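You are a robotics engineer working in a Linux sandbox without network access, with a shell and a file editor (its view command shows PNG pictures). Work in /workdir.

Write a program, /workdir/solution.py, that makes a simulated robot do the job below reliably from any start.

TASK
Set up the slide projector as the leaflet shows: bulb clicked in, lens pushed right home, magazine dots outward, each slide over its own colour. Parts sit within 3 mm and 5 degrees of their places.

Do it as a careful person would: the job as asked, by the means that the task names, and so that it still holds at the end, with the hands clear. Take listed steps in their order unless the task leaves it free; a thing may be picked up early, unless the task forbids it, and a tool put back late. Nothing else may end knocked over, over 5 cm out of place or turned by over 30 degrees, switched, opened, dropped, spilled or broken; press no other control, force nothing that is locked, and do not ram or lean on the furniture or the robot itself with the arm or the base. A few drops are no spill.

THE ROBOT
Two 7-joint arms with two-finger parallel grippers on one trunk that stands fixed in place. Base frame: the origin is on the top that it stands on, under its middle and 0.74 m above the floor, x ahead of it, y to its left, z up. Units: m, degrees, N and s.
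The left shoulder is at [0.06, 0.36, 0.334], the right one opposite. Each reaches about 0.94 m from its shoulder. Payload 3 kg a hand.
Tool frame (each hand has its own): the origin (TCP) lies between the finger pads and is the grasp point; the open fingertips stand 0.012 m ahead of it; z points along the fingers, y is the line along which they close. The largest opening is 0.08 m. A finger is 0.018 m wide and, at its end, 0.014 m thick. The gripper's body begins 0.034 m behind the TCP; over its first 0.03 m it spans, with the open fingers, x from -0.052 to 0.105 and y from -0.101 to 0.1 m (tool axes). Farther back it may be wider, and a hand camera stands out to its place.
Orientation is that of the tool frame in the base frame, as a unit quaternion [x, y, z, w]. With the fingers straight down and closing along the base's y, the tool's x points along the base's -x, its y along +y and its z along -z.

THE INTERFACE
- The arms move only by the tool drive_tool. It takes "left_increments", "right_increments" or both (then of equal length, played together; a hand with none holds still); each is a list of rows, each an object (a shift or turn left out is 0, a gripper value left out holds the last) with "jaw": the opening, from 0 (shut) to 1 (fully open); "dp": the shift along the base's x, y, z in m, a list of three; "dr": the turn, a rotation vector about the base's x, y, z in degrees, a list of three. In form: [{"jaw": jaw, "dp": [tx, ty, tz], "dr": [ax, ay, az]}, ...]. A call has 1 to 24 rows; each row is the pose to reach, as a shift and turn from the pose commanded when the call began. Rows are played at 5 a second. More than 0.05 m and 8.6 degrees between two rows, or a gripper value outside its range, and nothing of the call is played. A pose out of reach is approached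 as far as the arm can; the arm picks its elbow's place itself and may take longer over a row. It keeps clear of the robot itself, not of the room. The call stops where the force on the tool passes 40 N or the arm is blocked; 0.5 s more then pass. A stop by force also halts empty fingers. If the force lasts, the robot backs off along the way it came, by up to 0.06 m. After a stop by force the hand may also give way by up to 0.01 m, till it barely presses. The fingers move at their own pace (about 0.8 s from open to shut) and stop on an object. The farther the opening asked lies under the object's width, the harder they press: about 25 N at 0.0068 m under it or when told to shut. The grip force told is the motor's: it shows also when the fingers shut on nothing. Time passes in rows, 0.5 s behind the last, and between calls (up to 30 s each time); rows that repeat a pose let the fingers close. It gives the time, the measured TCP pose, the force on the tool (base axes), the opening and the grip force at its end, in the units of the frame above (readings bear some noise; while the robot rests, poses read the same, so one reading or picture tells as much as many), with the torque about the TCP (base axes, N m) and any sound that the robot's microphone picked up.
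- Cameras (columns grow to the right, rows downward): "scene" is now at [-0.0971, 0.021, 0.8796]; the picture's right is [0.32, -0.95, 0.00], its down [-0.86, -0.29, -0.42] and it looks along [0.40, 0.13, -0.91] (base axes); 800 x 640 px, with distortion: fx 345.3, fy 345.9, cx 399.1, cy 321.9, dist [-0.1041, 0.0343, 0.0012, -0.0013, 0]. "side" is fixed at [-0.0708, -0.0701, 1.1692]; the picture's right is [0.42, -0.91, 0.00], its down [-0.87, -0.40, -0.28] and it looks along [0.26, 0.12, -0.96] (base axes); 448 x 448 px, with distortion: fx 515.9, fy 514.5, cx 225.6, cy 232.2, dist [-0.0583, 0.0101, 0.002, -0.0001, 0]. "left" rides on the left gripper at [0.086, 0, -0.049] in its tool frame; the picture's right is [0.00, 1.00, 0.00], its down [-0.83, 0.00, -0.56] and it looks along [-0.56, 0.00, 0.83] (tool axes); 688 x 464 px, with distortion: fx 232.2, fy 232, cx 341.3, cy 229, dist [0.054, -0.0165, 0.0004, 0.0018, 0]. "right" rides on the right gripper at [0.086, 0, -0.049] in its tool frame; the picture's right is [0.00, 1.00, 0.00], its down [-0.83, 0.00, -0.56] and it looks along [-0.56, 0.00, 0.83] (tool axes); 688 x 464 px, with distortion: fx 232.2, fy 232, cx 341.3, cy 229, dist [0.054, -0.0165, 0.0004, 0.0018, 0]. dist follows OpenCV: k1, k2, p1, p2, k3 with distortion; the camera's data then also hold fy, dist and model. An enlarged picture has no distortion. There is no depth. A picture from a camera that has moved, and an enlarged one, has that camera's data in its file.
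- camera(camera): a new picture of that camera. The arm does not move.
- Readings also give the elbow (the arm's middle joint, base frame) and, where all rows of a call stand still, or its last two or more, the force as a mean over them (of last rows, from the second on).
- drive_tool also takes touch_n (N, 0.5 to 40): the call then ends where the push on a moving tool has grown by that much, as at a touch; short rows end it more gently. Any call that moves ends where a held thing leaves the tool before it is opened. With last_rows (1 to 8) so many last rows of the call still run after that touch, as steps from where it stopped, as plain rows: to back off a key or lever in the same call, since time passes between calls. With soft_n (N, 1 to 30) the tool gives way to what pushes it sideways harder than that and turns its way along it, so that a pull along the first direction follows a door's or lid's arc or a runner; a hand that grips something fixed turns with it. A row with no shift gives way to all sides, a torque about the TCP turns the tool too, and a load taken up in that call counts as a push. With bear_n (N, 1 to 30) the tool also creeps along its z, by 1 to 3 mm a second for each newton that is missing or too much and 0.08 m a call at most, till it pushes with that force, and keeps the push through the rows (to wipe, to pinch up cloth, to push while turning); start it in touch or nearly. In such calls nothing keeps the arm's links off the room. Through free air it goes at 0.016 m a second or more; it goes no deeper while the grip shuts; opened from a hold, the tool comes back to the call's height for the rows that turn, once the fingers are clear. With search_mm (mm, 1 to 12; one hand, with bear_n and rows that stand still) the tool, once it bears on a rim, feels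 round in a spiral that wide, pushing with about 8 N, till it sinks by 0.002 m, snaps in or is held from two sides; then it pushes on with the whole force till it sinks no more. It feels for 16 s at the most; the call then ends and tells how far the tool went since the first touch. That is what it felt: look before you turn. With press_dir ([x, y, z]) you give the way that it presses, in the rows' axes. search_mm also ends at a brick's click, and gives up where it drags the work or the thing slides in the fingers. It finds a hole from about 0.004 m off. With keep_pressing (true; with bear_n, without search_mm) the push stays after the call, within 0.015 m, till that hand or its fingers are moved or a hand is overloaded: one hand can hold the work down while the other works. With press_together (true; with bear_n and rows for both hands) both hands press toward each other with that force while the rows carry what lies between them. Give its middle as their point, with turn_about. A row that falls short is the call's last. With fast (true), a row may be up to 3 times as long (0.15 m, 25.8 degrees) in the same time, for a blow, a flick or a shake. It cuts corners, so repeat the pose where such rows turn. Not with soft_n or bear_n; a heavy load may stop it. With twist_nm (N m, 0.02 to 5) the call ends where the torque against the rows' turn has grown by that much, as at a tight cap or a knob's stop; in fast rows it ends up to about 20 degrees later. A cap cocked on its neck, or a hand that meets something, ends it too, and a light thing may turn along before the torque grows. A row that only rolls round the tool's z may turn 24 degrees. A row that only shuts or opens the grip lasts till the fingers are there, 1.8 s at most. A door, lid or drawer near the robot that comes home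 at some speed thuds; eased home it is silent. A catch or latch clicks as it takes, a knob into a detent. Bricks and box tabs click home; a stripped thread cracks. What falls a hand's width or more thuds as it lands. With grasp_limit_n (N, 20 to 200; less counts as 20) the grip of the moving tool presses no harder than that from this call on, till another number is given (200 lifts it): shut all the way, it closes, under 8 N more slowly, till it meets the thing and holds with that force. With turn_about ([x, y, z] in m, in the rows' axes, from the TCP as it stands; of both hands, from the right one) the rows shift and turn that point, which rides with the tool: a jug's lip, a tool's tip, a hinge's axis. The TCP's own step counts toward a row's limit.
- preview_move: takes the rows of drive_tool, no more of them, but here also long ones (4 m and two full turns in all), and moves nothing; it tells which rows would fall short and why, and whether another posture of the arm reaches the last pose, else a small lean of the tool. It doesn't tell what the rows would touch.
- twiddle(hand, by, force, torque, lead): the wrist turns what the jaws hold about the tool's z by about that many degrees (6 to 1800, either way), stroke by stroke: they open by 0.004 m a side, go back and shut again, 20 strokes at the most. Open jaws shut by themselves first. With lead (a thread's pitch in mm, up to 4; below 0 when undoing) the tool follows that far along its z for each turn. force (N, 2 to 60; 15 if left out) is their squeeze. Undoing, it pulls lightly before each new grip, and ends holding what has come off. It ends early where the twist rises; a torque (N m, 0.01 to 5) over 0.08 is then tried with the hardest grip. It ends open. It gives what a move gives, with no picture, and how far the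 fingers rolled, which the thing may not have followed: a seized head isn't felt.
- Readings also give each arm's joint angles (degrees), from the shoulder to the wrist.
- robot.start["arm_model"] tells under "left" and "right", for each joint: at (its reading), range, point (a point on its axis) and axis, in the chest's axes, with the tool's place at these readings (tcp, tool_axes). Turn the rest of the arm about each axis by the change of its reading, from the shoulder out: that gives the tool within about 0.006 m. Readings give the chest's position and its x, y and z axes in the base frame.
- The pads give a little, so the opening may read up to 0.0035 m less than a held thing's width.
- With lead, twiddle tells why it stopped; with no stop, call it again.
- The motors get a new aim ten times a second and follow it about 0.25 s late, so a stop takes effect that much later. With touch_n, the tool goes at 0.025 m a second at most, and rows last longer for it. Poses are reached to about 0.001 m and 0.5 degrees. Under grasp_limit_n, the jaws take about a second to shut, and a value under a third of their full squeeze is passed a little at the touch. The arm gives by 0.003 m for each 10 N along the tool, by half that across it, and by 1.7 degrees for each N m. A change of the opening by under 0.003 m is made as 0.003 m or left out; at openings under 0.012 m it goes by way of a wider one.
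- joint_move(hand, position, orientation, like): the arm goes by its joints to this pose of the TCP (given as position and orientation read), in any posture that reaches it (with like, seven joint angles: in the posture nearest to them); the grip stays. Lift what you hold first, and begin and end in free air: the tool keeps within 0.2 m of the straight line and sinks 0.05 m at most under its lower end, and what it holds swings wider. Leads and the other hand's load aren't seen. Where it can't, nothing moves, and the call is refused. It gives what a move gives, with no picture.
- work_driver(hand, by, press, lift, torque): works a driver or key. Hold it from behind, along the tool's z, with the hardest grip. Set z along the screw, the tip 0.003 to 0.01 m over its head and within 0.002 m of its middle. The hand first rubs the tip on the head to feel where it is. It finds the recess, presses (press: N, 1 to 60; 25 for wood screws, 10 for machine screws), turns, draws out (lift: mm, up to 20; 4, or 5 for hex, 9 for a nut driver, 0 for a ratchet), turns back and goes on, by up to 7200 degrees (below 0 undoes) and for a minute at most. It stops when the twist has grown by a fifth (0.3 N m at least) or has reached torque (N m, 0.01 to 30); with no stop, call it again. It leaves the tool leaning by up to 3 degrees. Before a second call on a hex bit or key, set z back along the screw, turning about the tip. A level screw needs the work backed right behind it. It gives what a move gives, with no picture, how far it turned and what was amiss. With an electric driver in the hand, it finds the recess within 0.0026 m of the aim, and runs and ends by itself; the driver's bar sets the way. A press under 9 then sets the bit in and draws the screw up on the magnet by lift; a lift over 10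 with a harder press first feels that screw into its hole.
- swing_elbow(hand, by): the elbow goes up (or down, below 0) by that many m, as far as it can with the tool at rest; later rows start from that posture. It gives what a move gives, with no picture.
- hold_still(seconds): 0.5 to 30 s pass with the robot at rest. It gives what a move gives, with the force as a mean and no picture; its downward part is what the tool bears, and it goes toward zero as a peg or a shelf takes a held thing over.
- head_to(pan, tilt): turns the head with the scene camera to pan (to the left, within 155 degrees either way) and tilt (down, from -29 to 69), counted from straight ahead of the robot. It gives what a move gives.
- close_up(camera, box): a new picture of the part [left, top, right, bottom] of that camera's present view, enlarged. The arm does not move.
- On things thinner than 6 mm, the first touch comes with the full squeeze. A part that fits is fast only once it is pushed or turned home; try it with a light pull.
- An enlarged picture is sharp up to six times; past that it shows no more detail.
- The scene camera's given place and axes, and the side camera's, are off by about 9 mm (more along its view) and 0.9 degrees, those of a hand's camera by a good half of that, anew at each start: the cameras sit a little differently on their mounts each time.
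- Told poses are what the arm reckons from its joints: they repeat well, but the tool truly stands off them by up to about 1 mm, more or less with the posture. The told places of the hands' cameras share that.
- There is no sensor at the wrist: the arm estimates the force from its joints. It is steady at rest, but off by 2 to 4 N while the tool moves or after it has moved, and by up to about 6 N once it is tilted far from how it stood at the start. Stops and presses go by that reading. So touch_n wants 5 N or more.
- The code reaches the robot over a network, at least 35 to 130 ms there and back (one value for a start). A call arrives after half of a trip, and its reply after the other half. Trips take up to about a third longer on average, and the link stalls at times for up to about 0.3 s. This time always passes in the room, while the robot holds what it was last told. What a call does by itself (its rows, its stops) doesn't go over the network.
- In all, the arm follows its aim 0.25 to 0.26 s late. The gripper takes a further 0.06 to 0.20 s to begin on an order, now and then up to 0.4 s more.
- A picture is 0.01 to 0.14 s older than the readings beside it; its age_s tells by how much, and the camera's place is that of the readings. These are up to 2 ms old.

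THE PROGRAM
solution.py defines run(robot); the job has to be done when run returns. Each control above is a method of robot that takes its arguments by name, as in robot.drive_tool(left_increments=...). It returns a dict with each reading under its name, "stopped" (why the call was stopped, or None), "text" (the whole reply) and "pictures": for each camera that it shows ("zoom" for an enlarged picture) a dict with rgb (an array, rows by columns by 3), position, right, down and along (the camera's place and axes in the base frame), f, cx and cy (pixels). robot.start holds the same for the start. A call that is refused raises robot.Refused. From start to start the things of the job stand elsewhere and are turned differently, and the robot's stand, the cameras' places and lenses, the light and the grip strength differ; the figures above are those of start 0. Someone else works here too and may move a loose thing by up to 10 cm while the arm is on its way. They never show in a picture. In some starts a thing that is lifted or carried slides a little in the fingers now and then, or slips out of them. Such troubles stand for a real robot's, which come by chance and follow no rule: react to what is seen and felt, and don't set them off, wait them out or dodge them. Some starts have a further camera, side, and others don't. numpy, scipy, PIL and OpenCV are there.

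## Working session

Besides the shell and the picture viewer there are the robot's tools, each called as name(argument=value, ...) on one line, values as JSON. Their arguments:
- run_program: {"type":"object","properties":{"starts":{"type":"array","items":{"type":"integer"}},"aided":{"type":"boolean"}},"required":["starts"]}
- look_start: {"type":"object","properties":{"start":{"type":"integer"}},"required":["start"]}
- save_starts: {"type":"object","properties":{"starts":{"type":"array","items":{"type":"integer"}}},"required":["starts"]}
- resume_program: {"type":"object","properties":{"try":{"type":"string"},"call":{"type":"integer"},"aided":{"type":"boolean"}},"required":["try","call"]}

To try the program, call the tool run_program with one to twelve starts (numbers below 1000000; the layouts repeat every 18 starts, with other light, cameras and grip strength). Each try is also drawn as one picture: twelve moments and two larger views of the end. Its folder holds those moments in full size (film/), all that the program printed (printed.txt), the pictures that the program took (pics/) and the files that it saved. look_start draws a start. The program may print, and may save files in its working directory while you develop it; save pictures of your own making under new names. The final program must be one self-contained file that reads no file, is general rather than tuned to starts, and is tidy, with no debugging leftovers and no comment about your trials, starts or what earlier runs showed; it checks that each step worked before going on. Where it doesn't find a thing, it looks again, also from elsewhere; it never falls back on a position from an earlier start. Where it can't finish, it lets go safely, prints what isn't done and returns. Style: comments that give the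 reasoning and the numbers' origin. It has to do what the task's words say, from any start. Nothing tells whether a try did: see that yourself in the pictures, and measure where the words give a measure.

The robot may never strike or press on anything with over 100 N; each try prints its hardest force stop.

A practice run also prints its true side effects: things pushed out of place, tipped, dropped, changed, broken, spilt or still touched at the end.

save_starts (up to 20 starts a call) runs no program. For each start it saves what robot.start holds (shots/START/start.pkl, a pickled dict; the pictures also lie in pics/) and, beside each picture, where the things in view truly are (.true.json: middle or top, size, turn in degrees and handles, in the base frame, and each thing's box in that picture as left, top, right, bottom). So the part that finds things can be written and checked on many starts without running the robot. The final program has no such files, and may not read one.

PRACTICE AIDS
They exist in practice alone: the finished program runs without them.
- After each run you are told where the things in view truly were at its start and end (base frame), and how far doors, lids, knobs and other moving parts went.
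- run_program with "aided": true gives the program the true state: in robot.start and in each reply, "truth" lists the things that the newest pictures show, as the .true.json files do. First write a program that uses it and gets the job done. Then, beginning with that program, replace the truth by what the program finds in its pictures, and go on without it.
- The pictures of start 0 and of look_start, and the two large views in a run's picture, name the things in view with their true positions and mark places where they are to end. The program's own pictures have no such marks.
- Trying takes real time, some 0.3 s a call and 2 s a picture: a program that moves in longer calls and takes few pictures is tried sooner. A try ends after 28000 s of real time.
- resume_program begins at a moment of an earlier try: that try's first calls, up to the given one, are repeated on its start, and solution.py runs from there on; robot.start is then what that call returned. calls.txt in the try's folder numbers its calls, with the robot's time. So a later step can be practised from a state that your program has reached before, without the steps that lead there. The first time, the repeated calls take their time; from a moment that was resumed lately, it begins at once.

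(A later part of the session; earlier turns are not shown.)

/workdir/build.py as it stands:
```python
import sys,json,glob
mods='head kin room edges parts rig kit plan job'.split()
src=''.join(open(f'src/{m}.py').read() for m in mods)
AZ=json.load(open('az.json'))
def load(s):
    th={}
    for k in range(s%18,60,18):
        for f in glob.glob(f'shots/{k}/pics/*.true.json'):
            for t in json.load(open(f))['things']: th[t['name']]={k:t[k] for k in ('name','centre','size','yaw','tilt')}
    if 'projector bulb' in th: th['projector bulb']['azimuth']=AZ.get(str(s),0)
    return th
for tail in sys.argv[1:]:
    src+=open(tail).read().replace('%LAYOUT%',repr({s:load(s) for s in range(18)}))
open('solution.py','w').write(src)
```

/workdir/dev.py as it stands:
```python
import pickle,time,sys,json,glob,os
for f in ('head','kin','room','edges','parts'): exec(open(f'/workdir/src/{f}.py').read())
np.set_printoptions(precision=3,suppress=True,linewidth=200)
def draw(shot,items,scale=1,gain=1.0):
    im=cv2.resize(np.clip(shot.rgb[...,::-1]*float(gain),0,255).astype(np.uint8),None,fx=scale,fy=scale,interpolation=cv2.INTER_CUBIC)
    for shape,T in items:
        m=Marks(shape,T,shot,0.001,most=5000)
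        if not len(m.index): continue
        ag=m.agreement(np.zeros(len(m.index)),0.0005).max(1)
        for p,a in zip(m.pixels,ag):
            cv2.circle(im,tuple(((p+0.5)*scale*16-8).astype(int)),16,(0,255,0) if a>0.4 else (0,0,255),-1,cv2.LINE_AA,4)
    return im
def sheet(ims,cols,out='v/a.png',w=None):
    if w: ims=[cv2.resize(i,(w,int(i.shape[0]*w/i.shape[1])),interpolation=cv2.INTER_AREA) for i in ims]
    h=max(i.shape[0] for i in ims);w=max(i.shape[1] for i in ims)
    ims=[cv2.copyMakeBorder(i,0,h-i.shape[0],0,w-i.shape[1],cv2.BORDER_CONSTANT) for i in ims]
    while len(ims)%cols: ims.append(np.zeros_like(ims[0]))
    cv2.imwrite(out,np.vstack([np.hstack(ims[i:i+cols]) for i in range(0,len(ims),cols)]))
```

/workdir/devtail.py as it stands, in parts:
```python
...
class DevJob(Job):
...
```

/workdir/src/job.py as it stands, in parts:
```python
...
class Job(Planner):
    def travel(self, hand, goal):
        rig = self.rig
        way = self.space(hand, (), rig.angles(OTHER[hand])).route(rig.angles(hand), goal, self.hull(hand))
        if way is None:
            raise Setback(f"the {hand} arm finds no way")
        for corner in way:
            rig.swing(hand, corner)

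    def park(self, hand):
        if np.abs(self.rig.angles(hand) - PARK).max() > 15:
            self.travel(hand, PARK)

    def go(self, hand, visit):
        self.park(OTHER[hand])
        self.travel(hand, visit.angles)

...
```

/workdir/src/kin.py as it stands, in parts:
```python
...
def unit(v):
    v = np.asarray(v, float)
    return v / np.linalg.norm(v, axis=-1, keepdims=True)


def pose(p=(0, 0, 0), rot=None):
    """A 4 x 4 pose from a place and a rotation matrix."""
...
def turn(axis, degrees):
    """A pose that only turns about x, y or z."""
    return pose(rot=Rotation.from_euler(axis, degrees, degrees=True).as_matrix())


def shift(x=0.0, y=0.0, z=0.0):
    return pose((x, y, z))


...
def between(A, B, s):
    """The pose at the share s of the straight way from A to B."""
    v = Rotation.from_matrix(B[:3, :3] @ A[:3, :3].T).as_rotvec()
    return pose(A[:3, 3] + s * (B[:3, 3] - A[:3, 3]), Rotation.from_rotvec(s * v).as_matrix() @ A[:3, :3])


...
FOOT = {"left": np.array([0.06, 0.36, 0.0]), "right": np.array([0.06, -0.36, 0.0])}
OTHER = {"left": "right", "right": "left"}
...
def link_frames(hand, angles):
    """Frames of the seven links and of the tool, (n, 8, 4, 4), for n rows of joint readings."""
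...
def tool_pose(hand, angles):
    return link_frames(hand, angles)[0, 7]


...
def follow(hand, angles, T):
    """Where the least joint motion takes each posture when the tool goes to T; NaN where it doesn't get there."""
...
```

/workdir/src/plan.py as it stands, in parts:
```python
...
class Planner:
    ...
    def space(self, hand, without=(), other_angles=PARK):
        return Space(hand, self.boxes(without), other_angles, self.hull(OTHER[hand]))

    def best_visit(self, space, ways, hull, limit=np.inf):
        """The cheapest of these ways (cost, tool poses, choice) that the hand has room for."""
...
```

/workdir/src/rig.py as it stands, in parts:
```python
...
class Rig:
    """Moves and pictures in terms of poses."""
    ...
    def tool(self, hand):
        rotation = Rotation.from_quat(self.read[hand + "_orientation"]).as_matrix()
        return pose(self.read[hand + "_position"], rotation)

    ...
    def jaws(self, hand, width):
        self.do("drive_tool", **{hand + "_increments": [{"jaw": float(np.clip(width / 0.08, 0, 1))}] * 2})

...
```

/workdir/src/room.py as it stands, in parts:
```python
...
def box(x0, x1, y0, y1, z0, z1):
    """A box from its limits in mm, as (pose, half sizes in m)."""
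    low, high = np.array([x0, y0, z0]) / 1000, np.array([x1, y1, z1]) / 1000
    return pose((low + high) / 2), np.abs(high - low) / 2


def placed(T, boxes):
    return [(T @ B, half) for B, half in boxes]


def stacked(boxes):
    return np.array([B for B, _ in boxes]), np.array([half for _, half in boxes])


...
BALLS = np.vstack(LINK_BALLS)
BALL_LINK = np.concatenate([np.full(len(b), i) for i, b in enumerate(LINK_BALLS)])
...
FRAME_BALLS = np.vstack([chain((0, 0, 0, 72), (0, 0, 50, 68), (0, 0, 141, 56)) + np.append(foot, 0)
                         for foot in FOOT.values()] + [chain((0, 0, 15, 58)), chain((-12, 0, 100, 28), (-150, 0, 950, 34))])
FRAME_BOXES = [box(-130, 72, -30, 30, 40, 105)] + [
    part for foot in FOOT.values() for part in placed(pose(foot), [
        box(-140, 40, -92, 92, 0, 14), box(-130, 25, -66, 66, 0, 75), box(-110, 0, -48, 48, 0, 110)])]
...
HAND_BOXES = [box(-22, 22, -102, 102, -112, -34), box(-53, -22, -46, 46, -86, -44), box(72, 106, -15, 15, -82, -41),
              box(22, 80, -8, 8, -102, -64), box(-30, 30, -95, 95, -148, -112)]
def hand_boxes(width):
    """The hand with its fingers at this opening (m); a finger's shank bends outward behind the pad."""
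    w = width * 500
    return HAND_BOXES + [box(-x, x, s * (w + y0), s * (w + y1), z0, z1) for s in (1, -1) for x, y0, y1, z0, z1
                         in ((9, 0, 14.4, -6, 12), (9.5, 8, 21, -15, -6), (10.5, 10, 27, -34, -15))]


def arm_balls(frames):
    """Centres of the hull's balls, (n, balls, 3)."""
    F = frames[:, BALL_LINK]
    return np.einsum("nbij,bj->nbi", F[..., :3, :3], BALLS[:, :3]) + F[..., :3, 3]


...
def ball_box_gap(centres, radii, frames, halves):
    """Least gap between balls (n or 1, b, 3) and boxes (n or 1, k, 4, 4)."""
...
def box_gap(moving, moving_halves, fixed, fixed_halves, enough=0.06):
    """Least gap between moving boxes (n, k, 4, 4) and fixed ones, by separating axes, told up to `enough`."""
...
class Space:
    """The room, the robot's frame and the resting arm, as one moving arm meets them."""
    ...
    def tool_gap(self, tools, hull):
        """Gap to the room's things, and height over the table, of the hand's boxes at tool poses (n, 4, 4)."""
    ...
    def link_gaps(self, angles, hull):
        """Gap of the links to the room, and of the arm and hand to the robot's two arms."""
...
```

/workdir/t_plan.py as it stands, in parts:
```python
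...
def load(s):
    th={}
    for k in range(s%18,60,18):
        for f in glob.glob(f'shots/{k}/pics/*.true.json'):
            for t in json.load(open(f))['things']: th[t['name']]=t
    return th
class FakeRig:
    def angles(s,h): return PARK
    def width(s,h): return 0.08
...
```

```bash
cd /workdir && cat > show.py <<'E'
import sys,re
skip=re.compile(r'^(left_|right_|chest|head pan|time:|stops so far|stopped in row|, 0\.33)')
for l in open(sys.argv[1]+'/printed.txt'):
    l=l.rstrip()
    if skip.match(l): continue
    l=re.sub(r'np\.float64\(([-\d.e]+)\)',lambda m:'%.4g'%float(m.group(1)),l)
    l=l.replace('the force on the tool changed by as much as was asked','TOUCH').replace("; the commanded pose now lies on the row's line, as far along as the tool got",'')
    print(l[:230])
E
python3 show.py runs/010_start5 | head -150
```

```text
calibrated left True
calibrated right True
== bulb time 0.0 real 2
  pick bulb right grip 12 cost 9.7 0.044
    f001_bulb found 0.77 share 1.00 moved [ 0.5 -1.   0.5] [-0.  -0.  -0.6] vs truth [ 0.5 -1.   0.5]
   at (0.001314, 0.348) None
   width 0.0268 34.0
   lifted None 0.0268
    f002_bulb found 0.80 share 0.82 moved [ 0.4 -0.   0.3] [ 0.1  0.3 -0.1] vs truth [ 0.1 -0.6  0.1]
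  seat bulb cost 4.4
    f003_bulb found 0.83 share 0.82 moved [-0.5  0.   0.8] [-0.1  1.6  0.1] vs truth [0.3 0.2 0.2]
    f004_projector found 0.56 share 0.68 moved [-0.2  0.  -0.2] [0.  0.  0.2] vs truth [ -0.2   0.  -59.2]
    f005_bulb found 0.81 share 0.82 moved [-0.  0.  0.] [ 0.  0. -0.] vs truth [ 0.1  0.6 -0.2]
    f006_projector found 0.56 share 0.63 moved [ 0.3 -0.1 -0.2] [-0.  0. -0.] vs truth [  0.1  -0.1 -59.3]
   near (0.0006942, 0.3386)
   short 1.5 stopped in row 7 (right hand): TOUCH [-0.6, 2.8, -1.4] 70.0]
   short 0.3 stopped in row 9 (right hand): TOUCH [-0.6, 2.6, -1.7] time: 49.7
right joints allow a turn about the tool's z of: [280.0, -70.0]
heard: snap
   short 0.3 stopped in row 8 (right hand): TOUCH [-0.2, 2.8, -1.8] time: 51.9
right joints allow a turn about the tool's z of: [290.0, -70.0]
    f007_bulb found 0.68 share 0.70 moved [-0.5  1.2  0.4] [-0.2 -0.2  0. ] vs truth [-0.1  0.2 -0.4]
   seated off (0.001336, 0.2901)
== condenser time 59.8 real 35
  pick condenser right grip 10 cost 5.4 0.068
    f008_condenser found 0.86 share 0.65 moved [-0.3 -0.8 -0. ] [0.  0.  0.2] vs truth [-0.3 -0.8 -0. ]
   at (0.06971, 0.4698) None
   width 0.0 24.3
SETBACK the fingers missed the condenser
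== heat filter time 78.2 real 43
  pick heat filter right grip 10 cost 3.7 0.068
    f009_heat_filter found 0.91 share 0.63 moved [ 0.2 -1.1 -0.3] [-0.  -0.   0.1] vs truth [ 0.2 -1.1 -0.3]
   at (0.06281, 0.2785) None
   width 0.0 25.4
SETBACK the fingers missed the heat filter
== cover time 91.9 real 50
  pick cover right grip 1 cost 3.3 0.03
    f010_cover found 0.83 share 1.00 moved [ 0.  -0.7 -1.2] [-0.3  0.   0.2] vs truth [  0.   -0.7 -49.2]
   at (0.0005146, 0.5433) None
   width 0.0138 34.2
   lifted None 0.0138
    f011_cover found 0.74 share 0.77 moved [-0.1  0.   0.2] [-0.1 -0.3  0.2] vs truth [  0.9  -0.5 -49. ]
  seat cover cost 1.5
    f012_cover found 0.70 share 0.77 moved [ 0.3 -0.  -0.1] [-0.2 -0.2 -0.1] vs truth [  0.2  -0.4 -49.2]
    f013_projector found 0.67 share 0.06 moved [ 0.  -0.6 -0.1] [-0.  0.  0.] vs truth [  0.1  -0.7 -59.5]
    f014_cover found 0.71 share 0.77 moved [-0.  -0.1  0. ] [-0.1 -0.  -0. ] vs truth [  0.8  -1.3 -48.8]
    f015_projector found 0.67 share 0.05 moved [ 0.5 -0.2  0.1] [ 0. -0.  0.] vs truth [  0.6  -0.9 -59.4]
   near (0.000506, 0.56)
   short -0.5 stopped in row 2 (right hand): TOUCH [0.0, -0.1, -1.5] 90.0]
    f016_cover found 0.78 share 0.88 moved [ 0.4 -0.2 -1. ] [-0.  -0.3  0. ] vs truth [  0.1  -1.2 -49.3]
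   seated off (0.00105, 0.3397)
== lens time 135.1 real 75
  pick lens right grip 8 cost 4.6 0.062
    f017_lens found 0.70 share 1.00 moved [-0.9 -0.4  0.1] [-0.1  0.   0.1] vs truth [-0.9 -0.4  0.1]
   at (0.0003802, 0.2521) None
   width 0.0448 33.8
   lifted None 0.0448
    f018_lens found 0.58 share 0.96 moved [-1.   0.   0.4] [-0.1  0.5  0.2] vs truth [-0.9 -0.6 -0.5]
  seat lens cost 1.9
    f019_lens found 0.61 share 0.96 moved [-0.1 -0.   0.1] [ 0.1  0.  -0. ] vs truth [ 0.1 -0.5 -0.3]
    f020_projector found 0.51 share 0.35 moved [-1.5  0.1  0.3] [-0.  0. -0.] vs truth [ -1.   -0.8 -59.1]
    f021_lens found 0.55 share 0.96 moved [ 0.1 -0.   0. ] [ 0.   0.2 -0. ] vs truth [-0.6 -1.   0.3]
    f022_projector found 0.60 share 0.37 moved [0.2 0.2 0.2] [-0.  0. -0.] vs truth [ -0.8  -0.6 -59. ]
   near (0.0005192, 0.4801)
   short 0.1 stopped in row 17 (right hand): TOUCH [1.5, 1.0, -1.7] 0.0]
   short -8.2 None [14.8, 1.8, -2.3] time: 174.0
right joints allow a turn about the tool's z of: [80.0, -290.0]
   short -22.5 None [14.9, 4.0, -2.3] time: 177.4
right joints allow a turn about the tool's z of: [80.0, -300.0]
    f023_lens found 0.16 share 0.45 moved [ 0.2  0.6 -0.5] [-0.   0.2  0.1] vs truth [20.4  1.3  0.4]
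   seated off (0.0008769, 0.1897)
== magazine time 184.6 real 102
  pick magazine right grip 1 cost 4.9 0.07400000000000001
    f024_magazine found 0.75 share 0.97 moved [-1.2  0.4  0.1] [ 0.2  0.1 -0.4] vs truth [ -1.2   0.4 -13.9]
   at (0.0009833, 0.2026) None
   width 0.058 33.9
   lifted None 0.058
    f025_magazine found 0.78 share 0.94 moved [ 0.5 -0.1  0.2] [-0.   0.2  0.1] vs truth [ -1.1  -0.2 -14.1]
  seat magazine cost 4.0
    f026_magazine found 0.78 share 0.98 moved [ 0. -0. -0.] [-0. -0. -0.] vs truth [ -0.7   0.2 -13.5]
    f027_projector found 0.24 share 0.03 moved [ 0.2 -2.5 -0.4] [ 0.   0.  -0.1] vs truth [ 20.5  -0.1 -59.3]
    f028_magazine found 0.78 share 0.98 moved [-0.  0.  0.] [0. 0. 0.] vs truth [ -0.    0.8 -13.5]
    f029_projector found 0.05 share 0.02 moved [-0.2  0.3  0. ] [-0. -0.  0.] vs truth [ 20.3   0.2 -59.3]
   near (0.0002104, 0.5647)
   short 8.9 stopped in row 4 (right hand): TOUCH [1.1, 1.0, 1.2] 20.0]
    f030_magazine found 0.78 share 0.96 moved [-0.2 -0.7  5.5] [ 0.6 -4.6 -0.1] vs truth [ -0.   -2.3 -13.7]
   seated off (0.005564, 4.604)
== red slide time 218.2 real 123
  pick red slide left grip 1 cost 4.4 0.019
    f031_red_slide found 0.95 share 0.58 moved [-0.  -0.6 -0. ] [ 0.  -0.   0.5] vs truth [-0.  -0.6 -0. ]
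   at (0.001252, 0.1901) None
   width 0.0022 33.8
   lifted None 0.0022
    f032_red_slide found 0.86 share 0.62 moved [ 0.3 -0.   0.3] [0.  0.7 0. ] vs truth [-0.1  0.2  0.2]
  seat red slide cost 1.2
    f033_red_slide found 0.87 share 0.62 moved [ 0.2 -0.1 -0.1] [0.3 0.2 0.1] vs truth [-0.5  0.5 -0.3]
    f034_magazine found 0.35 share 0.86 moved [-1.2  0.2  0.7] [-0. -0. -0.] vs truth [ -1.1  -1.4 -18.5]
    f035_red_slide found 0.90 share 0.62 moved [ 0.7 -0.   0.4] [-0.5  0.8 -0.4] vs truth [-0.   1.  -0.2]
    f036_magazine found 0.37 share 0.79 moved [ 0.1 -0.3  0.5] [-0.   0.  -0.1] vs truth [ -1.   -1.6 -18.1]
   near (8.476e-05, 0.2457)
   short 23.6 stopped in row 5 (left hand): TOUCH [0.6, -1.4, 3.5] 130.0]
    f037_red_slide found 0.61 share 0.99 moved [-0.3  0.  -0. ] [-0.  -0.5 -0.7] vs truth [  1.9  -4.5 -10. ]
   seated off (0.0002766, 0.8166)
== white slide time 262.3 real 145
  pick white slide left grip 0 cost 8.2 0.019
    f038_white_slide found 0.93 share 0.61 moved [ 0.9  0.1 -0. ] [ 0.  -0.   0.7] vs truth [ 0.9  0.1 -0. ]
   at (0.0007702, 0.209) None
   width 0.0022 33.9
   lifted None 0.0022
    f039_white_slide found 0.71 share 0.63 moved [ 0.1 -0.1 -0.1] [-0.1  0.7 -0.1] vs truth [0.4 0.2 0.2]
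  seat white slide cost 4.4
    f040_white_slide found 0.91 share 0.63 moved [ 0.7 -0.   0.2] [-0.2  0.9 -0.1] vs truth [ 0.6 -1.7  0. ]
    f041_magazine found 0.34 share 0.90 moved [-0.2  1.2  1. ] [0.  0.  0.3] vs truth [ -0.3  -0.5 -17.1]
    f042_white_slide found 0.91 share 0.63 moved [0.6 0.  0.2] [-0.1  1.  -0. ] vs truth [-0.  -2.7 -0.2]
    f043_magazine found 0.32 share 0.89 moved [ 0.   0.7 -0. ] [-0.  -0.  -0.1] vs truth [ -0.2   0.3 -17.1]
   near (0.0006357, 0.3931)
   short 24.5 stopped in row 4 (left hand): TOUCH [-0.2, -0.1, 1.3] 310.0]
    f044_white_slide found 0.58 share 0.85 moved [-0.2  0.1  0.1] [ 0.3 -1.3 -0.2] vs truth [  1.6   3.8 -10. ]
   seated off (0.0002634, 1.362)
== blue slide time 301.3 real 169
  pick blue slide left grip 5 cost 5.8 0.019
    f045_blue_slide found 0.98 share 0.61 moved [ 0.4 -0.8 -0. ] [ 0.  -0.   0.8] vs truth [ 0.4  0.2 -0. ]
   at (0.000281, 0.3163) None
   width 0.0022 34.0
   lifted None 0.0022
    f046_blue_slide found 0.85 share 0.63 moved [-0.2 -0.1  0.1] [ 0.  -0.4  0.4] vs truth [-0.3 -0.2 -0.1]
  seat blue slide cost 3.4
    f047_blue_slide found 0.82 share 0.63 moved [-0.  -0.1 -0.2] [ 0.   0.5 -0.4] vs truth [0.1 0.6 0.1]
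    f048_magazine found 0.36 share 0.78 moved [-0.6 -1.2  0.2] [0.  0.  0.1] vs truth [ -0.9  -0.9 -16.9]
    f049_blue_slide found 0.84 share 0.64 moved [ 0.2  0.1 -0.2] [-0.3  0.4 -0.4] vs truth [0.3 0.6 0.2]
    f050_magazine found 0.31 share 0.74 moved [-0.  -0.3  0.1] [0. 0. 0.] vs truth [ -0.9  -1.2 -16.8]
   near (0.000354, 0.2586)
   short 8.5 stopped in row 9 (left hand): TOUCH [0.6, 1.7, 0.7] 140.0]
    f051_blue_slide found 0.67 share 0.88 moved [-0.2  0.   0.1] [ 1.1 -1.3  0.2] vs truth [ 0.9  0.8 -2.7]
   seated off (0.0002428, 1.748)
== yellow slide time 339.6 real 193
  pick yellow slide left grip 5 cost 6.4 0.019
    f052_yellow_slide found 0.95 share 0.61 moved [-0.1  0.3 -0. ] [ 0.1 -0.   0.7] vs truth [-0.1  0.3 -0. ]
   at (0.0003956, 0.4591) None
   width 0.0022 34.2
   lifted None 0.0022
    f053_yellow_slide found 0.73 share 0.64 moved [-0.1 -0.   0.2] [-0.1  0.1  0.2] vs truth [ 0.3 -0.3  0.2]
  seat yellow slide cost 3.3
    f054_yellow_slide found 0.87 share 0.69 moved [-0.1 -0.1 -0.1] [ 0.2  0.7 -0.2] vs truth [ 0.4 -0.4  0.6]
    f055_magazine found 0.37 share 0.69 moved [-0.8 -0.3  0. ] [-0.   0.   0.1] vs truth [ -1.7  -1.5 -16.7]
    f056_yellow_slide found 0.78 share 0.64 moved [ 0.  -0.  -0.1] [-0.1  0.2 -0.3] vs truth [-0.7  0.1  0.1]
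    f057_magazine found 0.21 share 0.60 moved [-0.6  0.   0. ] [ 0. -0.  0.] vs truth [ -2.3  -1.5 -16.7]
   near (0.0008865, 0.4425)
   short 24.6 stopped in row 6 (left hand): TOUCH [-0.4, -1.0, 2.7] 140.0]
    f058_yellow_slide found 0.15 share 0.20 moved [-0.5 -0.5 -0. ] [ 0.   0.1 -0.1] vs truth [ 17.8  -0.1 -15.8]
```

View /workdir/runs/010_start5/film.png

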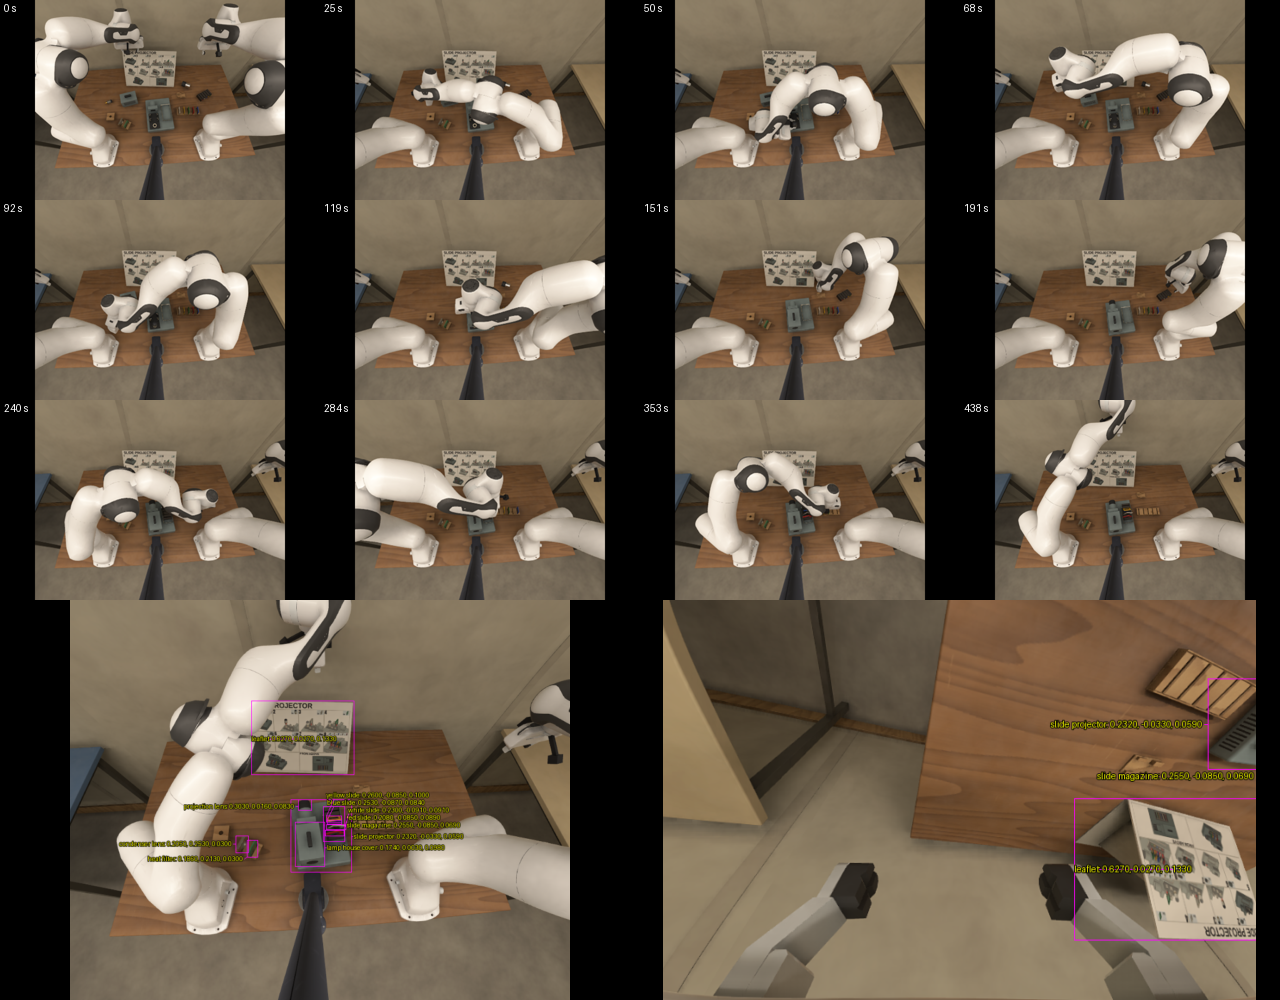

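```bash
cd /workdir && ls runs/010_start5 | head -20; sed -n 30,75p runs/010_start5/calls.txt | cut -c1-260; grep -n "heard" runs/010_start5/printed.txt; grep -n "touch_n" runs/010_start5/calls.txt | cut -c1-200 | head
```

```text
calls.txt
f001_bulb.jpg
f001_bulb.pkl
f002_bulb.jpg
f002_bulb.pkl
f003_bulb.jpg
f003_bulb.pkl
f004_projector.jpg
f004_projector.pkl
f005_bulb.jpg
f005_bulb.pkl
f006_projector.jpg
f006_projector.pkl
f007_bulb.jpg
f007_bulb.pkl
f008_condenser.jpg
f008_condenser.pkl
f009_heat_filter.jpg
f009_heat_filter.pkl
f010_cover.jpg
30 42.4 s drive_tool
31 43.6 s hold_still
32 43.7 s close_up
33 44.0 s close_up
34 45.2 s drive_tool
35 47.4 s drive_tool
36 49.7 s drive_tool
37 51.9 s drive_tool
38 53.1 s drive_tool
39 55.1 s drive_tool
40 57.2 s drive_tool
41 58.6 s drive_tool
42 59.8 s hold_still
43 59.9 s close_up
44 63.0 s drive_tool
45 65.1 s joint_move
46 66.7 s joint_move
47 68.2 s joint_move
48 69.9 s joint_move
49 71.1 s hold_still
50 71.2 s close_up
51 72.6 s drive_tool
52 73.4 s drive_tool
53 74.2 s drive_tool
54 75.8 s drive_tool
55 77.4 s drive_tool
56 78.2 s drive_tool
57 80.7 s drive_tool
58 82.1 s joint_move
59 83.3 s joint_move
60 84.6 s hold_still
61 84.7 s close_up
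62 86.1 s drive_tool
63 87.1 s drive_tool
64 87.9 s drive_tool
65 89.5 s drive_tool
66 91.1 s drive_tool
67 91.9 s drive_tool
68 94.6 s drive_tool
69 96.8 s joint_move
70 99.0 s joint_move
71 100.1 s hold_still
72 100.2 s close_up
73 102.1 s drive_tool
74 103.1 s drive_tool
75 105.7 s drive_tool
42:heard: snap
```

```bash
cd /workdir && cat > x6.py <<'E'
def run(robot):
    print({k:v for k,v in robot.start.items() if k not in ('truth','pictures','text','arm_model')})
    print(robot.start['text'])
    r=robot.preview_move(right_increments=[{'dp':[0,0,-0.005*i]} for i in range(1,17)])
    print(r)
    r=robot.drive_tool(right_increments=[{'dp':[0,0,-0.005*i]} for i in range(1,9)])
    print(r['text']); print(r.keys())
E
cp x6.py solution.py
```

```text
(no output)
```

resume_program(try="runs/010_start5", call=51, aided=true)

```text
start 5: the program ran to its end; ended at 74 s after 2 calls; force stops 0; side effects: none; picture: runs/011_start5/film.png
truly, at the start (base frame, m): slide projector middle [0.253, -0.03, 0.059], turned 4.0 degrees; condenser lens middle [0.205, 0.253, 0.03], turned -115.0 degrees; heat filter middle [0.186, 0.213, 0.03], turned -115.0 degrees; lamp house cover middle [0.393, 0.203, 0.048], turned -77.0 degrees; projection lens middle [0.518, -0.281, 0.023], turned 64.0 degrees; slide magazine middle [0.409, -0.422, 0.014], turned -63.0 degrees; red slide middle [0.268, -0.293, 0.029], turned -93.0 degrees; white slide middle [0.272, -0.186, 0.029], turned -93.0 degrees; blue slide middle [0.266, -0.329, 0.029], turned -93.0 degrees; yellow slide middle [0.271, -0.222, 0.029], turned -93.0 degrees; green slide middle [0.269, -0.257, 0.029], turned -93.0 degrees; projector bulb middle [0.39, 0.379, 0.014], turned 172.0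 degrees; leaflet middle [0.627, 0.027, 0.133], turned -95.0 degrees; lens cradle middle [0.425, -0.225, 0.008], turned -90.0 degrees
truly, at the end (base frame, m): slide projector middle [0.253, -0.03, 0.059], turned 4.0 degrees; condenser lens middle [0.205, 0.253, 0.03], turned -115.0 degrees; heat filter middle [0.186, 0.213, 0.03], turned -115.0 degrees; lamp house cover middle [0.393, 0.203, 0.048], turned -77.0 degrees; projection lens middle [0.518, -0.281, 0.023], turned 64.0 degrees; slide magazine middle [0.409, -0.422, 0.014], turned -63.0 degrees; red slide middle [0.268, -0.293, 0.029], turned -93.0 degrees; white slide middle [0.272, -0.186, 0.029], turned -93.0 degrees; blue slide middle [0.266, -0.329, 0.029], turned -93.0 degrees; yellow slide middle [0.271, -0.222, 0.029], turned -93.0 degrees; green slide middle [0.269, -0.257, 0.029], turned -93.0 degrees; projector bulb middle [0.157, 0.006, 0.088], turned 94.0 degrees; glass rack middle [0.195, 0.233, 0.01], turned -115.0 degrees; lamp block middle [0.26, 0.345, 0.01], turned -90.0 degrees
'foot_top_z': [0.004, 0.054]}, {'name': 'white slide', 'centre': [0.272, -0.186, 0.029], 'size': [0.003, 0.05, 0.05], 'yaw': -93.0, 'tilt': 0, 'foot_top_z': [0.004, 0.054]}, {'name': 'blue slide', 'centre': [0.266, -0.329, 0.029], 'size': [0.003, 0.05, 0.05], 'yaw': -93.0, 'tilt': 0, 'foot_top_z': [0.004, 0.054]}, {'name': 'yellow slide', 'centre': [0.271, -0.222, 0.029], 'size': [0.003, 0.05, 0.05], 'yaw': -93.0, 'tilt': 0, 'foot_top_z': [0.004, 0.054]}, {'name': 'green slide', 'centre': [0.269, -0.257, 0.029], 'size': [0.003, 0.05, 0.05], 'yaw': -93.0, 'tilt': 0, 'foot_top_z': [0.004, 0.054]}, {'name': 'projector bulb', 'centre': [0.157, 0.006, 0.088], 'size': [0.028, 0.028, 0.057], 'yaw': 94.0, 'tilt': 0,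 'foot_top_z': [0.059, 0.116]}, {'name': 'glass rack', 'centre': [0.195, 0.233, 0.01], 'size': [0.09, 0.06, 0.02], 'yaw': -115.0, 'tilt': 0, 'foot_top_z': [0.0, 0.02]}, {'name': 'lamp block', 'centre': [0.26, 0.345, 0.01], 'size': [0.06, 0.06, 0.019], 'yaw': -90.0, 'tilt': 0, 'foot_top_z': [0.0, 0.019]}], 'pictures': {}}
time: 73.7
left_position: [0.3757, 0.6846, 0.3273]
left_orientation: [0.123, 0.99, -0.045, 0.05]
left_force: [-0.7, 0.9, 0.0]
left_wrist_torque: [-0.03, -0.05, 0.0]
left_width: 0.08
left_grip_force: 0.1
left_joint angles: [18.5, -33.4, -60.8, 135.2, -23.5, 64.3, -41.4]
left_elbow: [-0.0509, 0.473, 0.62]
right_position: [0.2048, 0.2533, 0.1179]
right_orientation: [0.844, 0.536, -0.002, 0.0]
right_force: [0.0, -0.1, 0.1]
right_wrist_torque: [-0.01, -0.07, 0.24]
right_width: 0.068
right_grip_force: 0.1
right_joint angles: [61.1, 31.7, 16.4, 109.0, -12.7, 41.2, -160.0]
right_elbow: [0.1522, -0.145, 0.561]
right hand out of reach, approached as far as the arm can: row 2 (row 2: the arm would meet the robot's body; short by 0.004 m and 0.0 degrees)
right joints allow a turn about the tool's z of: [110.0, -70.0]
chest position: [-0.0, -0.0001, 0.3339]
chest axes: [[1.0, 0.0, 0.0], [0.0, 1.0, 0.0], [0.0, 0.0, 1.0]]
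head pan, tilt: [-3.6, 60.5]
dict_keys(['stopped', 'text', 'time', 'left_position', 'left_orientation', 'left_force', 'left_wrist_torque', 'left_width', 'left_grip_force', 'left_joint angles', 'left_elbow', 'right_position', 'right_orientation', 'right_force', 'right_wrist_torque', 'right_width', 'right_grip_force', 'right_joint angles', 'right_elbow', 'right hand out of reach, approached as far as the arm can', "right joints allow a turn about the tool's z of", 'chest position', 'chest axes', 'head pan, tilt', 'truth', 'pictures'])
```

```bash
cd /workdir && grep -o "'right hand would fall short[^}]\{0,700\}" runs/011_start5/printed.txt | cut -c1-800; cat > a.py <<'E'
from dev import *
q=np.array([61.1, 31.7, 16.4, 109.0, -12.7, 41.2, -160.0]); ql=np.array([18.5, -33.4, -60.8, 135.2, -23.5, 64.3, -41.4])
sp=Space('right',[],ql,hand_boxes(.08))
print(sp.link_gaps(q,hand_boxes(.068)), sp.tool_gap(tool_pose('right',q)[None],hand_boxes(.068)))
T=tool_pose('right',q); print(T)
for B,h in placed(T,HAND_BOXES):
    print(ball_box_gap(FRAME_BALLS[None,:,:3],FRAME_BALLS[:,3],B[None,None],h[None]), ball_box_gap(sp.fixed[None,len(FRAME_BALLS):,:3],sp.fixed[len(FRAME_BALLS):,3],B[None,None],h[None]))
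c=arm_balls(link_frames('right',q))[0]
d=np.linalg.norm(c[:,None]-sp.fixed[:,:3],axis=-1)-BALLS[:,3][:,None]-sp.fixed[:,3]
for i in range(7): 
    m=d[BALL_LINK==i]; j=np.unravel_index(m.argmin(),m.shape); print(i,m.min().round(3),c[BALL_LINK==i][j[0]],sp.fixed[j[1]])
E
python3 a.py
```

```text
'right hand would fall short': "row 2, 3, 4, 5, 6, 7, 8, 9, 10, 11, 12, 13, 14, 15, 16 (row 2: the arm would meet the robot's body; short by 0.004 m and 0.0 degrees; no clear posture reaches the last pose from here; it does with the tool turned by [13.0, 27.0, 0.0] degrees about the base axes)", 'truth': [{'name': 'slide projector', 'centre': [0.253, -0.03, 0.059], 'size': [0.25, 0.19, 0.118], 'yaw': 4.0, 'tilt': 0, 'foot_top_z': [0.0, 0.118]
(array([0.165]), array([0.014])) (array([0.021]), array([0.105]))
[[ 0.426  0.905 -0.004  0.205]
 [ 0.905 -0.426 -0.001  0.253]
 [-0.003 -0.003 -1.     0.118]
 [ 0.     0.     0.     1.   ]]
[0.021] [0.014]
[0.088] [0.077]
[0.111] [0.108]
[0.118] [0.108]
[0.065] [0.018]
0 -0.091 [ 0.06  -0.36   0.164] [ 0.06  -0.36   0.141  0.056]
1 0.09 [-0.003 -0.325  0.334] [ 0.06  -0.36   0.141  0.056]
2 0.138 [ 0.1   -0.131  0.57 ] [-0.084  0.     0.542  0.031]
3 0.173 [ 0.182 -0.014  0.531] [-0.073  0.     0.474  0.031]
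4 0.033 [0.122 0.173 0.325] [0.037 0.292 0.334 0.06 ]
5 0.06 [0.206 0.253 0.353] [0.037 0.292 0.334 0.06 ]
6 0.067 [0.206 0.253 0.253] [0.047 0.321 0.277 0.06 ]
```

```bash
cd /workdir && cat > x6.py <<'E'
import re
def run(robot):
    rig = Rig(robot); job = DevJob(rig)
    job.unseen = [box(420,800,-500,500,0,268), box(50,650,-700,700,0,120)]
    rng = np.random.default_rng(1); out = []
    def preview(hand, poses, tag):
        S = rig.tool(hand)
        rows = [{"dp": (T[:3, 3] - S[:3, 3]).tolist(), "dr": Rotation.from_matrix(T[:3, :3] @ S[:3, :3].T).as_rotvec(degrees=True).tolist()} for T in poses]
        try: r = robot.preview_move(**{hand + '_increments': rows})
        except robot.Refused as e: print('refused', e); return
        out.append(dict(tag=tag, hand=hand, poses=poses, text=r.get(hand + ' hand would fall short'), q=rig.angles(hand), other=rig.angles(OTHER[hand]), w=rig.width(hand), wo=rig.width(OTHER[hand])))
    t0 = time.time()
    for hand, centre, tag, azs in (('right', FOOT['left'], 'foot', (-100, 10)), ('left', FOOT['left'], 'own', (-100, 90)), ('left', np.array([0.02, 0, 0]), 'pole', (-30, 60))):
        job.park(OTHER[hand])
        for k in range(10):
            az = rng.uniform(*azs); d = np.array([np.cos(np.radians(az)), np.sin(np.radians(az)), 0])
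            R0 = turn('z', rng.uniform(0, 360)) @ turn('x', 180)
            S = pose(centre + d * 0.27 + [0, 0, 0.2]) @ R0
            v = job.best_visit(job.space(hand), [(0, [S], None)], hand_boxes(.08))
            if not v.poses: continue
            try: job.go(hand, v)
            except Setback as e: print(e); continue
            for j in range(7):
                z = rng.choice([0.015, 0.05, 0.1])
                R = turn('z', rng.uniform(-25, 25)) @ R0 @ turn('y', rng.choice([0, 0, 20, -20, 40, -40]))
                preview(hand, [pose(centre + d * r + [0, 0, z]) @ R for r in np.arange(0.27, 0.03, -0.01)[:24]], tag)
        print(tag, len(out), time.time() - t0)
    # hand against hand
    job.park('left'); job.park('right')
    for k in range(6):
        A = pose([0.33, 0.0, 0.36]) @ turn('x', 180 - 45) @ turn('z', 90 * (k % 4) + (45 if k > 3 else 0))
        if A[1, 2] > 0: A = pose([0.33, 0.0, 0.36]) @ turn('x', 180 + 45) @ turn('z', 90 * (k % 4))
        v = job.best_visit(job.space('left'), [(0, [A], None)], hand_boxes(.08))
        if not v.poses: print('no A', k); continue
        job.go('left', v); rig.jaws('left', 0.028)
        for roll in (0, 90, 180, 270):
            B = pose([0.33, 0.0, 0.36]) @ turn('x', 180 + 45) @ turn('z', roll)
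            v = job.best_visit(job.space('right', (), rig.angles('left')), [(0, [B @ shift(z=-0.16)], None)], hand_boxes(.08))
            if not v.poses: print('no B', k, roll); continue
            try: job.travel('right', v.angles)
            except Setback as e: print(e); continue
            rig.jaws('right', 0.04)
            for j in range(4):
                C = B @ turn('z', rng.uniform(-30, 30) * (j > 0)) @ pose(rot=Rotation.from_rotvec(rng.normal(size=3) * 0.25 * (j > 0)).as_matrix())
                preview('right', [C @ shift(z=-b) for b in np.arange(0.1, -0.02, -0.005)[:24]], 'hand')
        job.park('right')
    print('hand', len(out), time.time() - t0)
    pickle.dump(out, open('prev.pkl', 'wb'))
E
python3 build.py devtail.py x6.py
```

```text
(no output)
```

run_program(starts=[5], aided=true)

```text
start 5: the program ran to its end; ended at 326 s after 372 calls; force stops 0; side effects: none; picture: runs/012_start5/film.png
truly, at the start (base frame, m): slide projector middle [0.253, -0.03, 0.059], turned 4.0 degrees; condenser lens middle [0.205, 0.253, 0.03], turned -115.0 degrees; heat filter middle [0.186, 0.213, 0.03], turned -115.0 degrees; lamp house cover middle [0.393, 0.203, 0.048], turned -77.0 degrees; projection lens middle [0.518, -0.281, 0.023], turned 64.0 degrees; slide magazine middle [0.409, -0.422, 0.014], turned -63.0 degrees; red slide middle [0.268, -0.293, 0.029], turned -93.0 degrees; white slide middle [0.272, -0.186, 0.029], turned -93.0 degrees; blue slide middle [0.266, -0.329, 0.029], turned -93.0 degrees; yellow slide middle [0.271, -0.222, 0.029], turned -93.0 degrees; green slide middle [0.269, -0.257, 0.029], turned -93.0 degrees; projector bulb middle [0.39, 0.379, 0.014], turned 172.0 degrees; leaflet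 middle [0.627, 0.027, 0.133], turned -95.0 degrees; lens cradle middle [0.425, -0.225, 0.008], turned -90.0 degrees
truly, at the end (base frame, m): slide projector middle [0.253, -0.03, 0.059], turned 4.0 degrees; condenser lens middle [0.205, 0.253, 0.03], turned -115.0 degrees; heat filter middle [0.186, 0.213, 0.03], turned -115.0 degrees; lamp house cover middle [0.393, 0.203, 0.048], turned -77.0 degrees; projection lens middle [0.518, -0.281, 0.023], turned 64.0 degrees; slide magazine middle [0.409, -0.422, 0.014], turned -63.0 degrees; red slide middle [0.268, -0.293, 0.029], turned -93.0 degrees; white slide middle [0.272, -0.186, 0.029], turned -93.0 degrees; blue slide middle [0.266, -0.329, 0.029], turned -93.0 degrees; yellow slide middle [0.271, -0.222, 0.029], turned -93.0 degrees; green slide middle [0.269, -0.257, 0.029], turned -93.0 degrees; projector bulb middle [0.39, 0.379, 0.014], turned 172.0 degrees; leaflet middle [0.627, 0.027, 0.133], turned -95.0 degrees; lens cradle middle [0.425, -0.225, 0.008], turned -90.0 degrees; slide rack middle [0.269, -0.257, 0.009], turned -93.0 degrees; glass rack middle [0.195, 0.233, 0.01], turned -115.0 degrees
foot 42 22.420674800872803
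joint_move was refused: it found no way there; nothing moved
joint_move was refused: it found no way there; nothing moved
joint_move was refused: it found no way there; nothing moved
joint_move was refused: it found no way there; nothing moved
joint_move was refused: it found no way there; nothing moved
joint_move was refused: it found no way there; nothing moved
joint_move was refused: it found no way there; nothing moved
joint_move was refused: it found no way there; nothing moved
own 42 35.69742512702942
pole 91 55.61554455757141
hand 187 128.93923354148865
```

```bash
cd /workdir && export OMP_NUM_THREADS=1; cat > a.py <<'E'
from dev import *
import re,collections
L=pickle.load(open('runs/012_start5/prev.pkl','rb'))
why=collections.Counter()
rows=[]
for d in L:
    t=d['text']
    if not t: why[d['tag'],'none']+=1; rows.append((d,None)); continue
    m=re.search(r'\(row (\d+): ([^;]*); short by ([\d.]+) m and ([\d.]+)',t)
    if not m: print(t); continue
    why[d['tag'],m.group(2)]+=1
    i=int(m.group(1))-1; s=float(m.group(3))
    if i==0 or 'meet' not in m.group(2): continue
    P=d['poses']; T=P[i].copy(); T[:3,3]+=unit(P[i-1][:3,3]-P[i][:3,3])*s
    rows.append((d,T))
print(why)
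for d,T in rows:
    h=d['hand']; hull=hand_boxes(d['w']); sp=Space(h,[],d['other'],hand_boxes(d['wo']))
    last=T is None
    if last: T=d['poses'][-1]
    q=d['q']; S=tool_pose(h,q)
    for s in np.linspace(0,1,8)[1:]:
        if np.isfinite(q).all(): q=follow(h,q,between(S,T,s))[0]
    B,H=stacked(placed(T,hull))
    g=[min(ball_box_gap(sp.fixed[None,:,:3],sp.fixed[:,3],B[None,i:i+1],H[i:i+1])[0], box_gap(B[None,i:i+1],H[i:i+1],*stacked(FRAME_BOXES),enough=.2)[0], box_gap(B[None,i:i+1],H[i:i+1],*sp.other_tool,enough=.2)[0]) for i in range(len(B))]
    lg=sp.link_gaps(q,hull)[1][0] if np.isfinite(q).all() else np.nan
    print(d['tag'],'END' if last else '',(np.array(g[:5]+[min(g[5:])])*1000).round(),'links %.0f'%(lg*1000),'z %.3f lean %.0f'%(T[2,3],np.degrees(np.arccos(-T[2,2]))))
E
python3 a.py | awk 'NR==1 || NR%2==0' | cut -c1-400
```

```text
Counter({('hand', 'none'): 93, ('pole', "the arm would meet the robot's body"): 43, ('foot', "the arm would meet the robot's body"): 31, ('foot', 'the arm would meet the other arm'): 9, ('pole', 'none'): 4, ('foot', 'joint 7 at its end (1 is at the shoulder)'): 2, ('pole', 'joint 5 at its end (1 is at the shoulder)'): 2, ('hand', 'joint 7 at its end (1 is at the shoulder)'): 2, ('hand', 'the arm w
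foot  [ 37.  45. 160. 113.  41.  60.] links 37 z 0.015 lean 0
foot  [ 86.  75. 193. 142.  60. 137.] links 5 z 0.015 lean 40
foot  [ 87.  97. 193. 151.  57. 130.] links -5 z 0.100 lean 40
foot  [ 55.  28. 149.  99.  58.  66.] links 22 z 0.015 lean 0
foot  [29. 41. 51. 76. 52. 40.] links 5 z 0.050 lean 20
foot  [ 26.  41. 108. 105.  28.  47.] links 28 z 0.050 lean 0
foot  [ 41.  30. 104. 108.  69.  38.] links 27 z 0.050 lean 20
foot  [ 36.  52.  92. 105.  90.  37.] links 45 z 0.050 lean 40
foot  [56. 39. 91. 98. 39. 68.] links -0 z 0.100 lean 0
foot  [68. 45. 77. 86. 81. 39.] links 45 z 0.100 lean 40
foot  [ 52.  27. 102. 110.  58.  37.] links 27 z 0.100 lean 20
foot  [20. 49. 63. 87.  1. 59.] links 1 z 0.100 lean 0
foot  [ 38.  41.  78. 104.  14.  90.] links 6 z 0.050 lean 40
foot  [61. 85. 33. 62. 73. 26.] links 45 z 0.015 lean 40
foot  [ 89.  98.  36.  60.  85. 100.] links 51 z 0.050 lean 0
foot  [ 79. 112.  -2.  28.  84.  71.] links -2 z 0.100 lean 20
pole  [-34.  36.  49.  48.  22.   3.] links 24 z 0.015 lean 0
pole  [  6.  39.  25.  33.   6. -16.] links 23 z 0.100 lean 0
pole  [-16.  24. -12.  -6.  30. -17.] links 23 z 0.015 lean 40
pole  [ 12.  22.  40.  58.  83. -20.] links 25 z 0.100 lean 40
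pole  [19. 66. 18. 35. 44. 30.] links 30 z 0.100 lean 20
pole  [34. 78. -3. 23. 63. 51.] links 21 z 0.100 lean 20
pole  [ 29.  39.  -9.  -0.  38. -13.] links 32 z 0.100 lean nan
pole  [ 2. 47. -7. 17. 64. 13.] links 29 z 0.050 lean 20
pole  [-31.   3.   5. -11. -19.   3.] links 2 z 0.050 lean 20
pole  [29. 59. -2. 28. 84. 28.] links 23 z 0.100 lean 0
pole  [-28.  22.  38.  21.  45. -22.] links 46 z 0.050 lean 20
pole  [-27.  27.  31.  36.  49. -20.] links 23 z 0.050 lean 40
pole  [-21.  23.  70.  42.  22. -13.] links 34 z 0.050 lean 0
pole  [-28.  13.  48.  52.  32.  -8.] links 63 z 0.050 lean 20
pole  [-25.  32.  62.  69.  14.  10.] links 21 z 0.015 lean 20
pole  [-14.   8.  74.  64.  31.  -7.] links -12 z 0.015 lean 40
pole  [-18.  -6.  73.  34.  57.  -9.] links 23 z 0.050 lean 20
pole  [-21. -11.  73.  23.  40.  16.] links 28 z 0.050 lean 0
pole  [-21. -11.  74.  25.  36. -13.] links 29 z 0.050 lean 0
pole  [29.  0. 61. 59. 33. -8.] links 21 z 0.100 lean nan
pole  [  3.  -1.  45.  59.   4. -16.] links 30 z 0.100 lean nan
pole  [-14. -15.  73.  51.  31.  -9.] links 47 z 0.015 lean 40
pole  [-3. -4. 75. 56. 64. -5.] links 26 z 0.050 lean 40
hand END [-44.  -1.  27.  11.  -5. -12.] links -8 z 0.349 lean 45
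hand END [-35. -11.  45.  18.   1. -13.] links 4 z 0.351 lean 55
hand END [-15. -18.  61.  21.   5.   9.] links -8 z 0.349 lean 45
hand END [-22. -43.  58.  22. -15.  -6.] links -25 z 0.348 lean 38
hand END [-44.  -0.  30.  12.  -5. -12.] links -8 z 0.349 lean 45
hand END [-41.   5.  23.  10. -22. -15.] links -24 z 0.348 lean 39
hand END [-15.  11. -37. -30.   5.   9.] links -8 z 0.349 lean 45
hand END [-19.   4. -24. -26. -15.   8.] links -29 z 0.347 lean 33
hand END [-30.   6.  19.  26.  -9. -13.] links -9 z 0.349 lean 45
hand END [-33.  18.  22.  32.  11. -10.] links 23 z 0.354 lean 66
hand END [ 8.  1. 60. 38. 11. -5.] links -4 z 0.349 lean 45
hand END [  0.  -7.  49.  38.   9. -13.] links 12 z 0.351 lean 53
hand END [-30.   7.  19.  26.  -9. -13.] links -9 z 0.349 lean 45
hand END [-35.   6.  33.  35.  -5. -14.] links -1 z 0.351 lean 51
hand END [  8.  19. -23. -16.  11.  -5.] links -8 z 0.349 lean 45
hand END [ -5.  19.  -7. -14.   8.  -9.] links -7 z 0.349 lean 45
hand END [-48.  -3.  20.   2. -44. -17.] links -40 z 0.346 lean 20
hand END [-42.  -3.  37.  15.   0. -13.] links 2 z 0.351 lean 53
hand END [-18. -36.  53.  21. -10.   0.] links -16 z 0.349 lean 43
hand END [-17. -29.  55.  23.   3.  -4.] links 12 z 0.352 lean 58
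hand END [-51. -13.  31.  12. -16. -16.] links -18 z 0.349 lean 42
hand END [-16.  10. -37. -30.   4.   9.] links -9 z 0.349 lean 45
hand END [-15.  12. -37. -26.  11.   5.] links -1 z 0.350 lean 50
hand END [-34.  -2.  19.  27.  44. -13.] links -9 z 0.349 lean 45
hand END [-59. -19.  14.  22.  16. -17.] links -19 z 0.347 lean 31
hand END [ 8. -9. 60. 38. 44. -4.] links 33 z 0.349 lean 45
hand END [-20. -27.  44.  41.  43. -12.] links 23 z 0.349 lean 44
hand END [-34.  -2.  19.  27.  44. -13.] links -9 z 0.349 lean 45
hand END [-25.   6.  20.  33.  53. -12.] links 9 z 0.352 lean 57
hand END [  8.  20. -14.  -4.  44.  -4.] links -8 z 0.349 lean 45
hand END [-36.  11. -26.  -9.  24. -17.] links 2 z 0.348 lean 39
hand END [-24. -12.  26.  28.  17. -13.] links -9 z 0.349 lean 45
hand END [-53. -28.  13.  -3.  -0. -17.] links -22 z 0.347 lean 28
hand END [-12. -19.  60.  23.   9.  -7.] links 24 z 0.349 lean 45
hand END [-17. -29.  53.  31.  -9.  -9.] links -2 z 0.348 lean 34
hand END [-24.  -5.  19.  13.  17. -13.] links -9 z 0.349 lean 45
hand END [-28.  20. -45. -14.  35. -11.] links 42 z 0.353 lean 64
hand END [-13.  10. -14.   7.   9.  -6.] links -8 z 0.349 lean 45
hand END [ -3.  21. -16.  11.  -2. -14.] links 5 z 0.351 lean 52
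hand END [-16.  16.   6.  13.  22. -14.] links 6 z 0.352 lean 56
hand END [ -9.   2.  43.  24.  41. -10.] links 24 z 0.355 lean 71
hand END [-23. -28.  60.  28.  -1. -11.] links 16 z 0.348 lean 34
hand END [-12.  -7.  63.  26.  40.   6.] links 31 z 0.356 lean 75
hand END [-18.  -8.  31.  33.  26. -13.] links 1 z 0.351 lean 53
hand END [-52.   5. -32. -12.   1.  -6.] links 13 z 0.349 lean 43
hand END [ -9.  11. -14.   4.   4.  -7.] links -14 z 0.349 lean 45
hand END [-10.  20. -12.   7.  39. -12.] links 40 z 0.355 lean 70/workdir/a.py:27: RuntimeWarning: invalid value encountered in arccos
  print(d['tag'],'END' if last else '',(np.array(g[:5]+[min(g[5:])])*1000).round(),'links %.0f'%(lg*1000),'z %.3f lean %.0f'%(T[2,3],np.degrees(np.arccos(-T[2,2]))))
```

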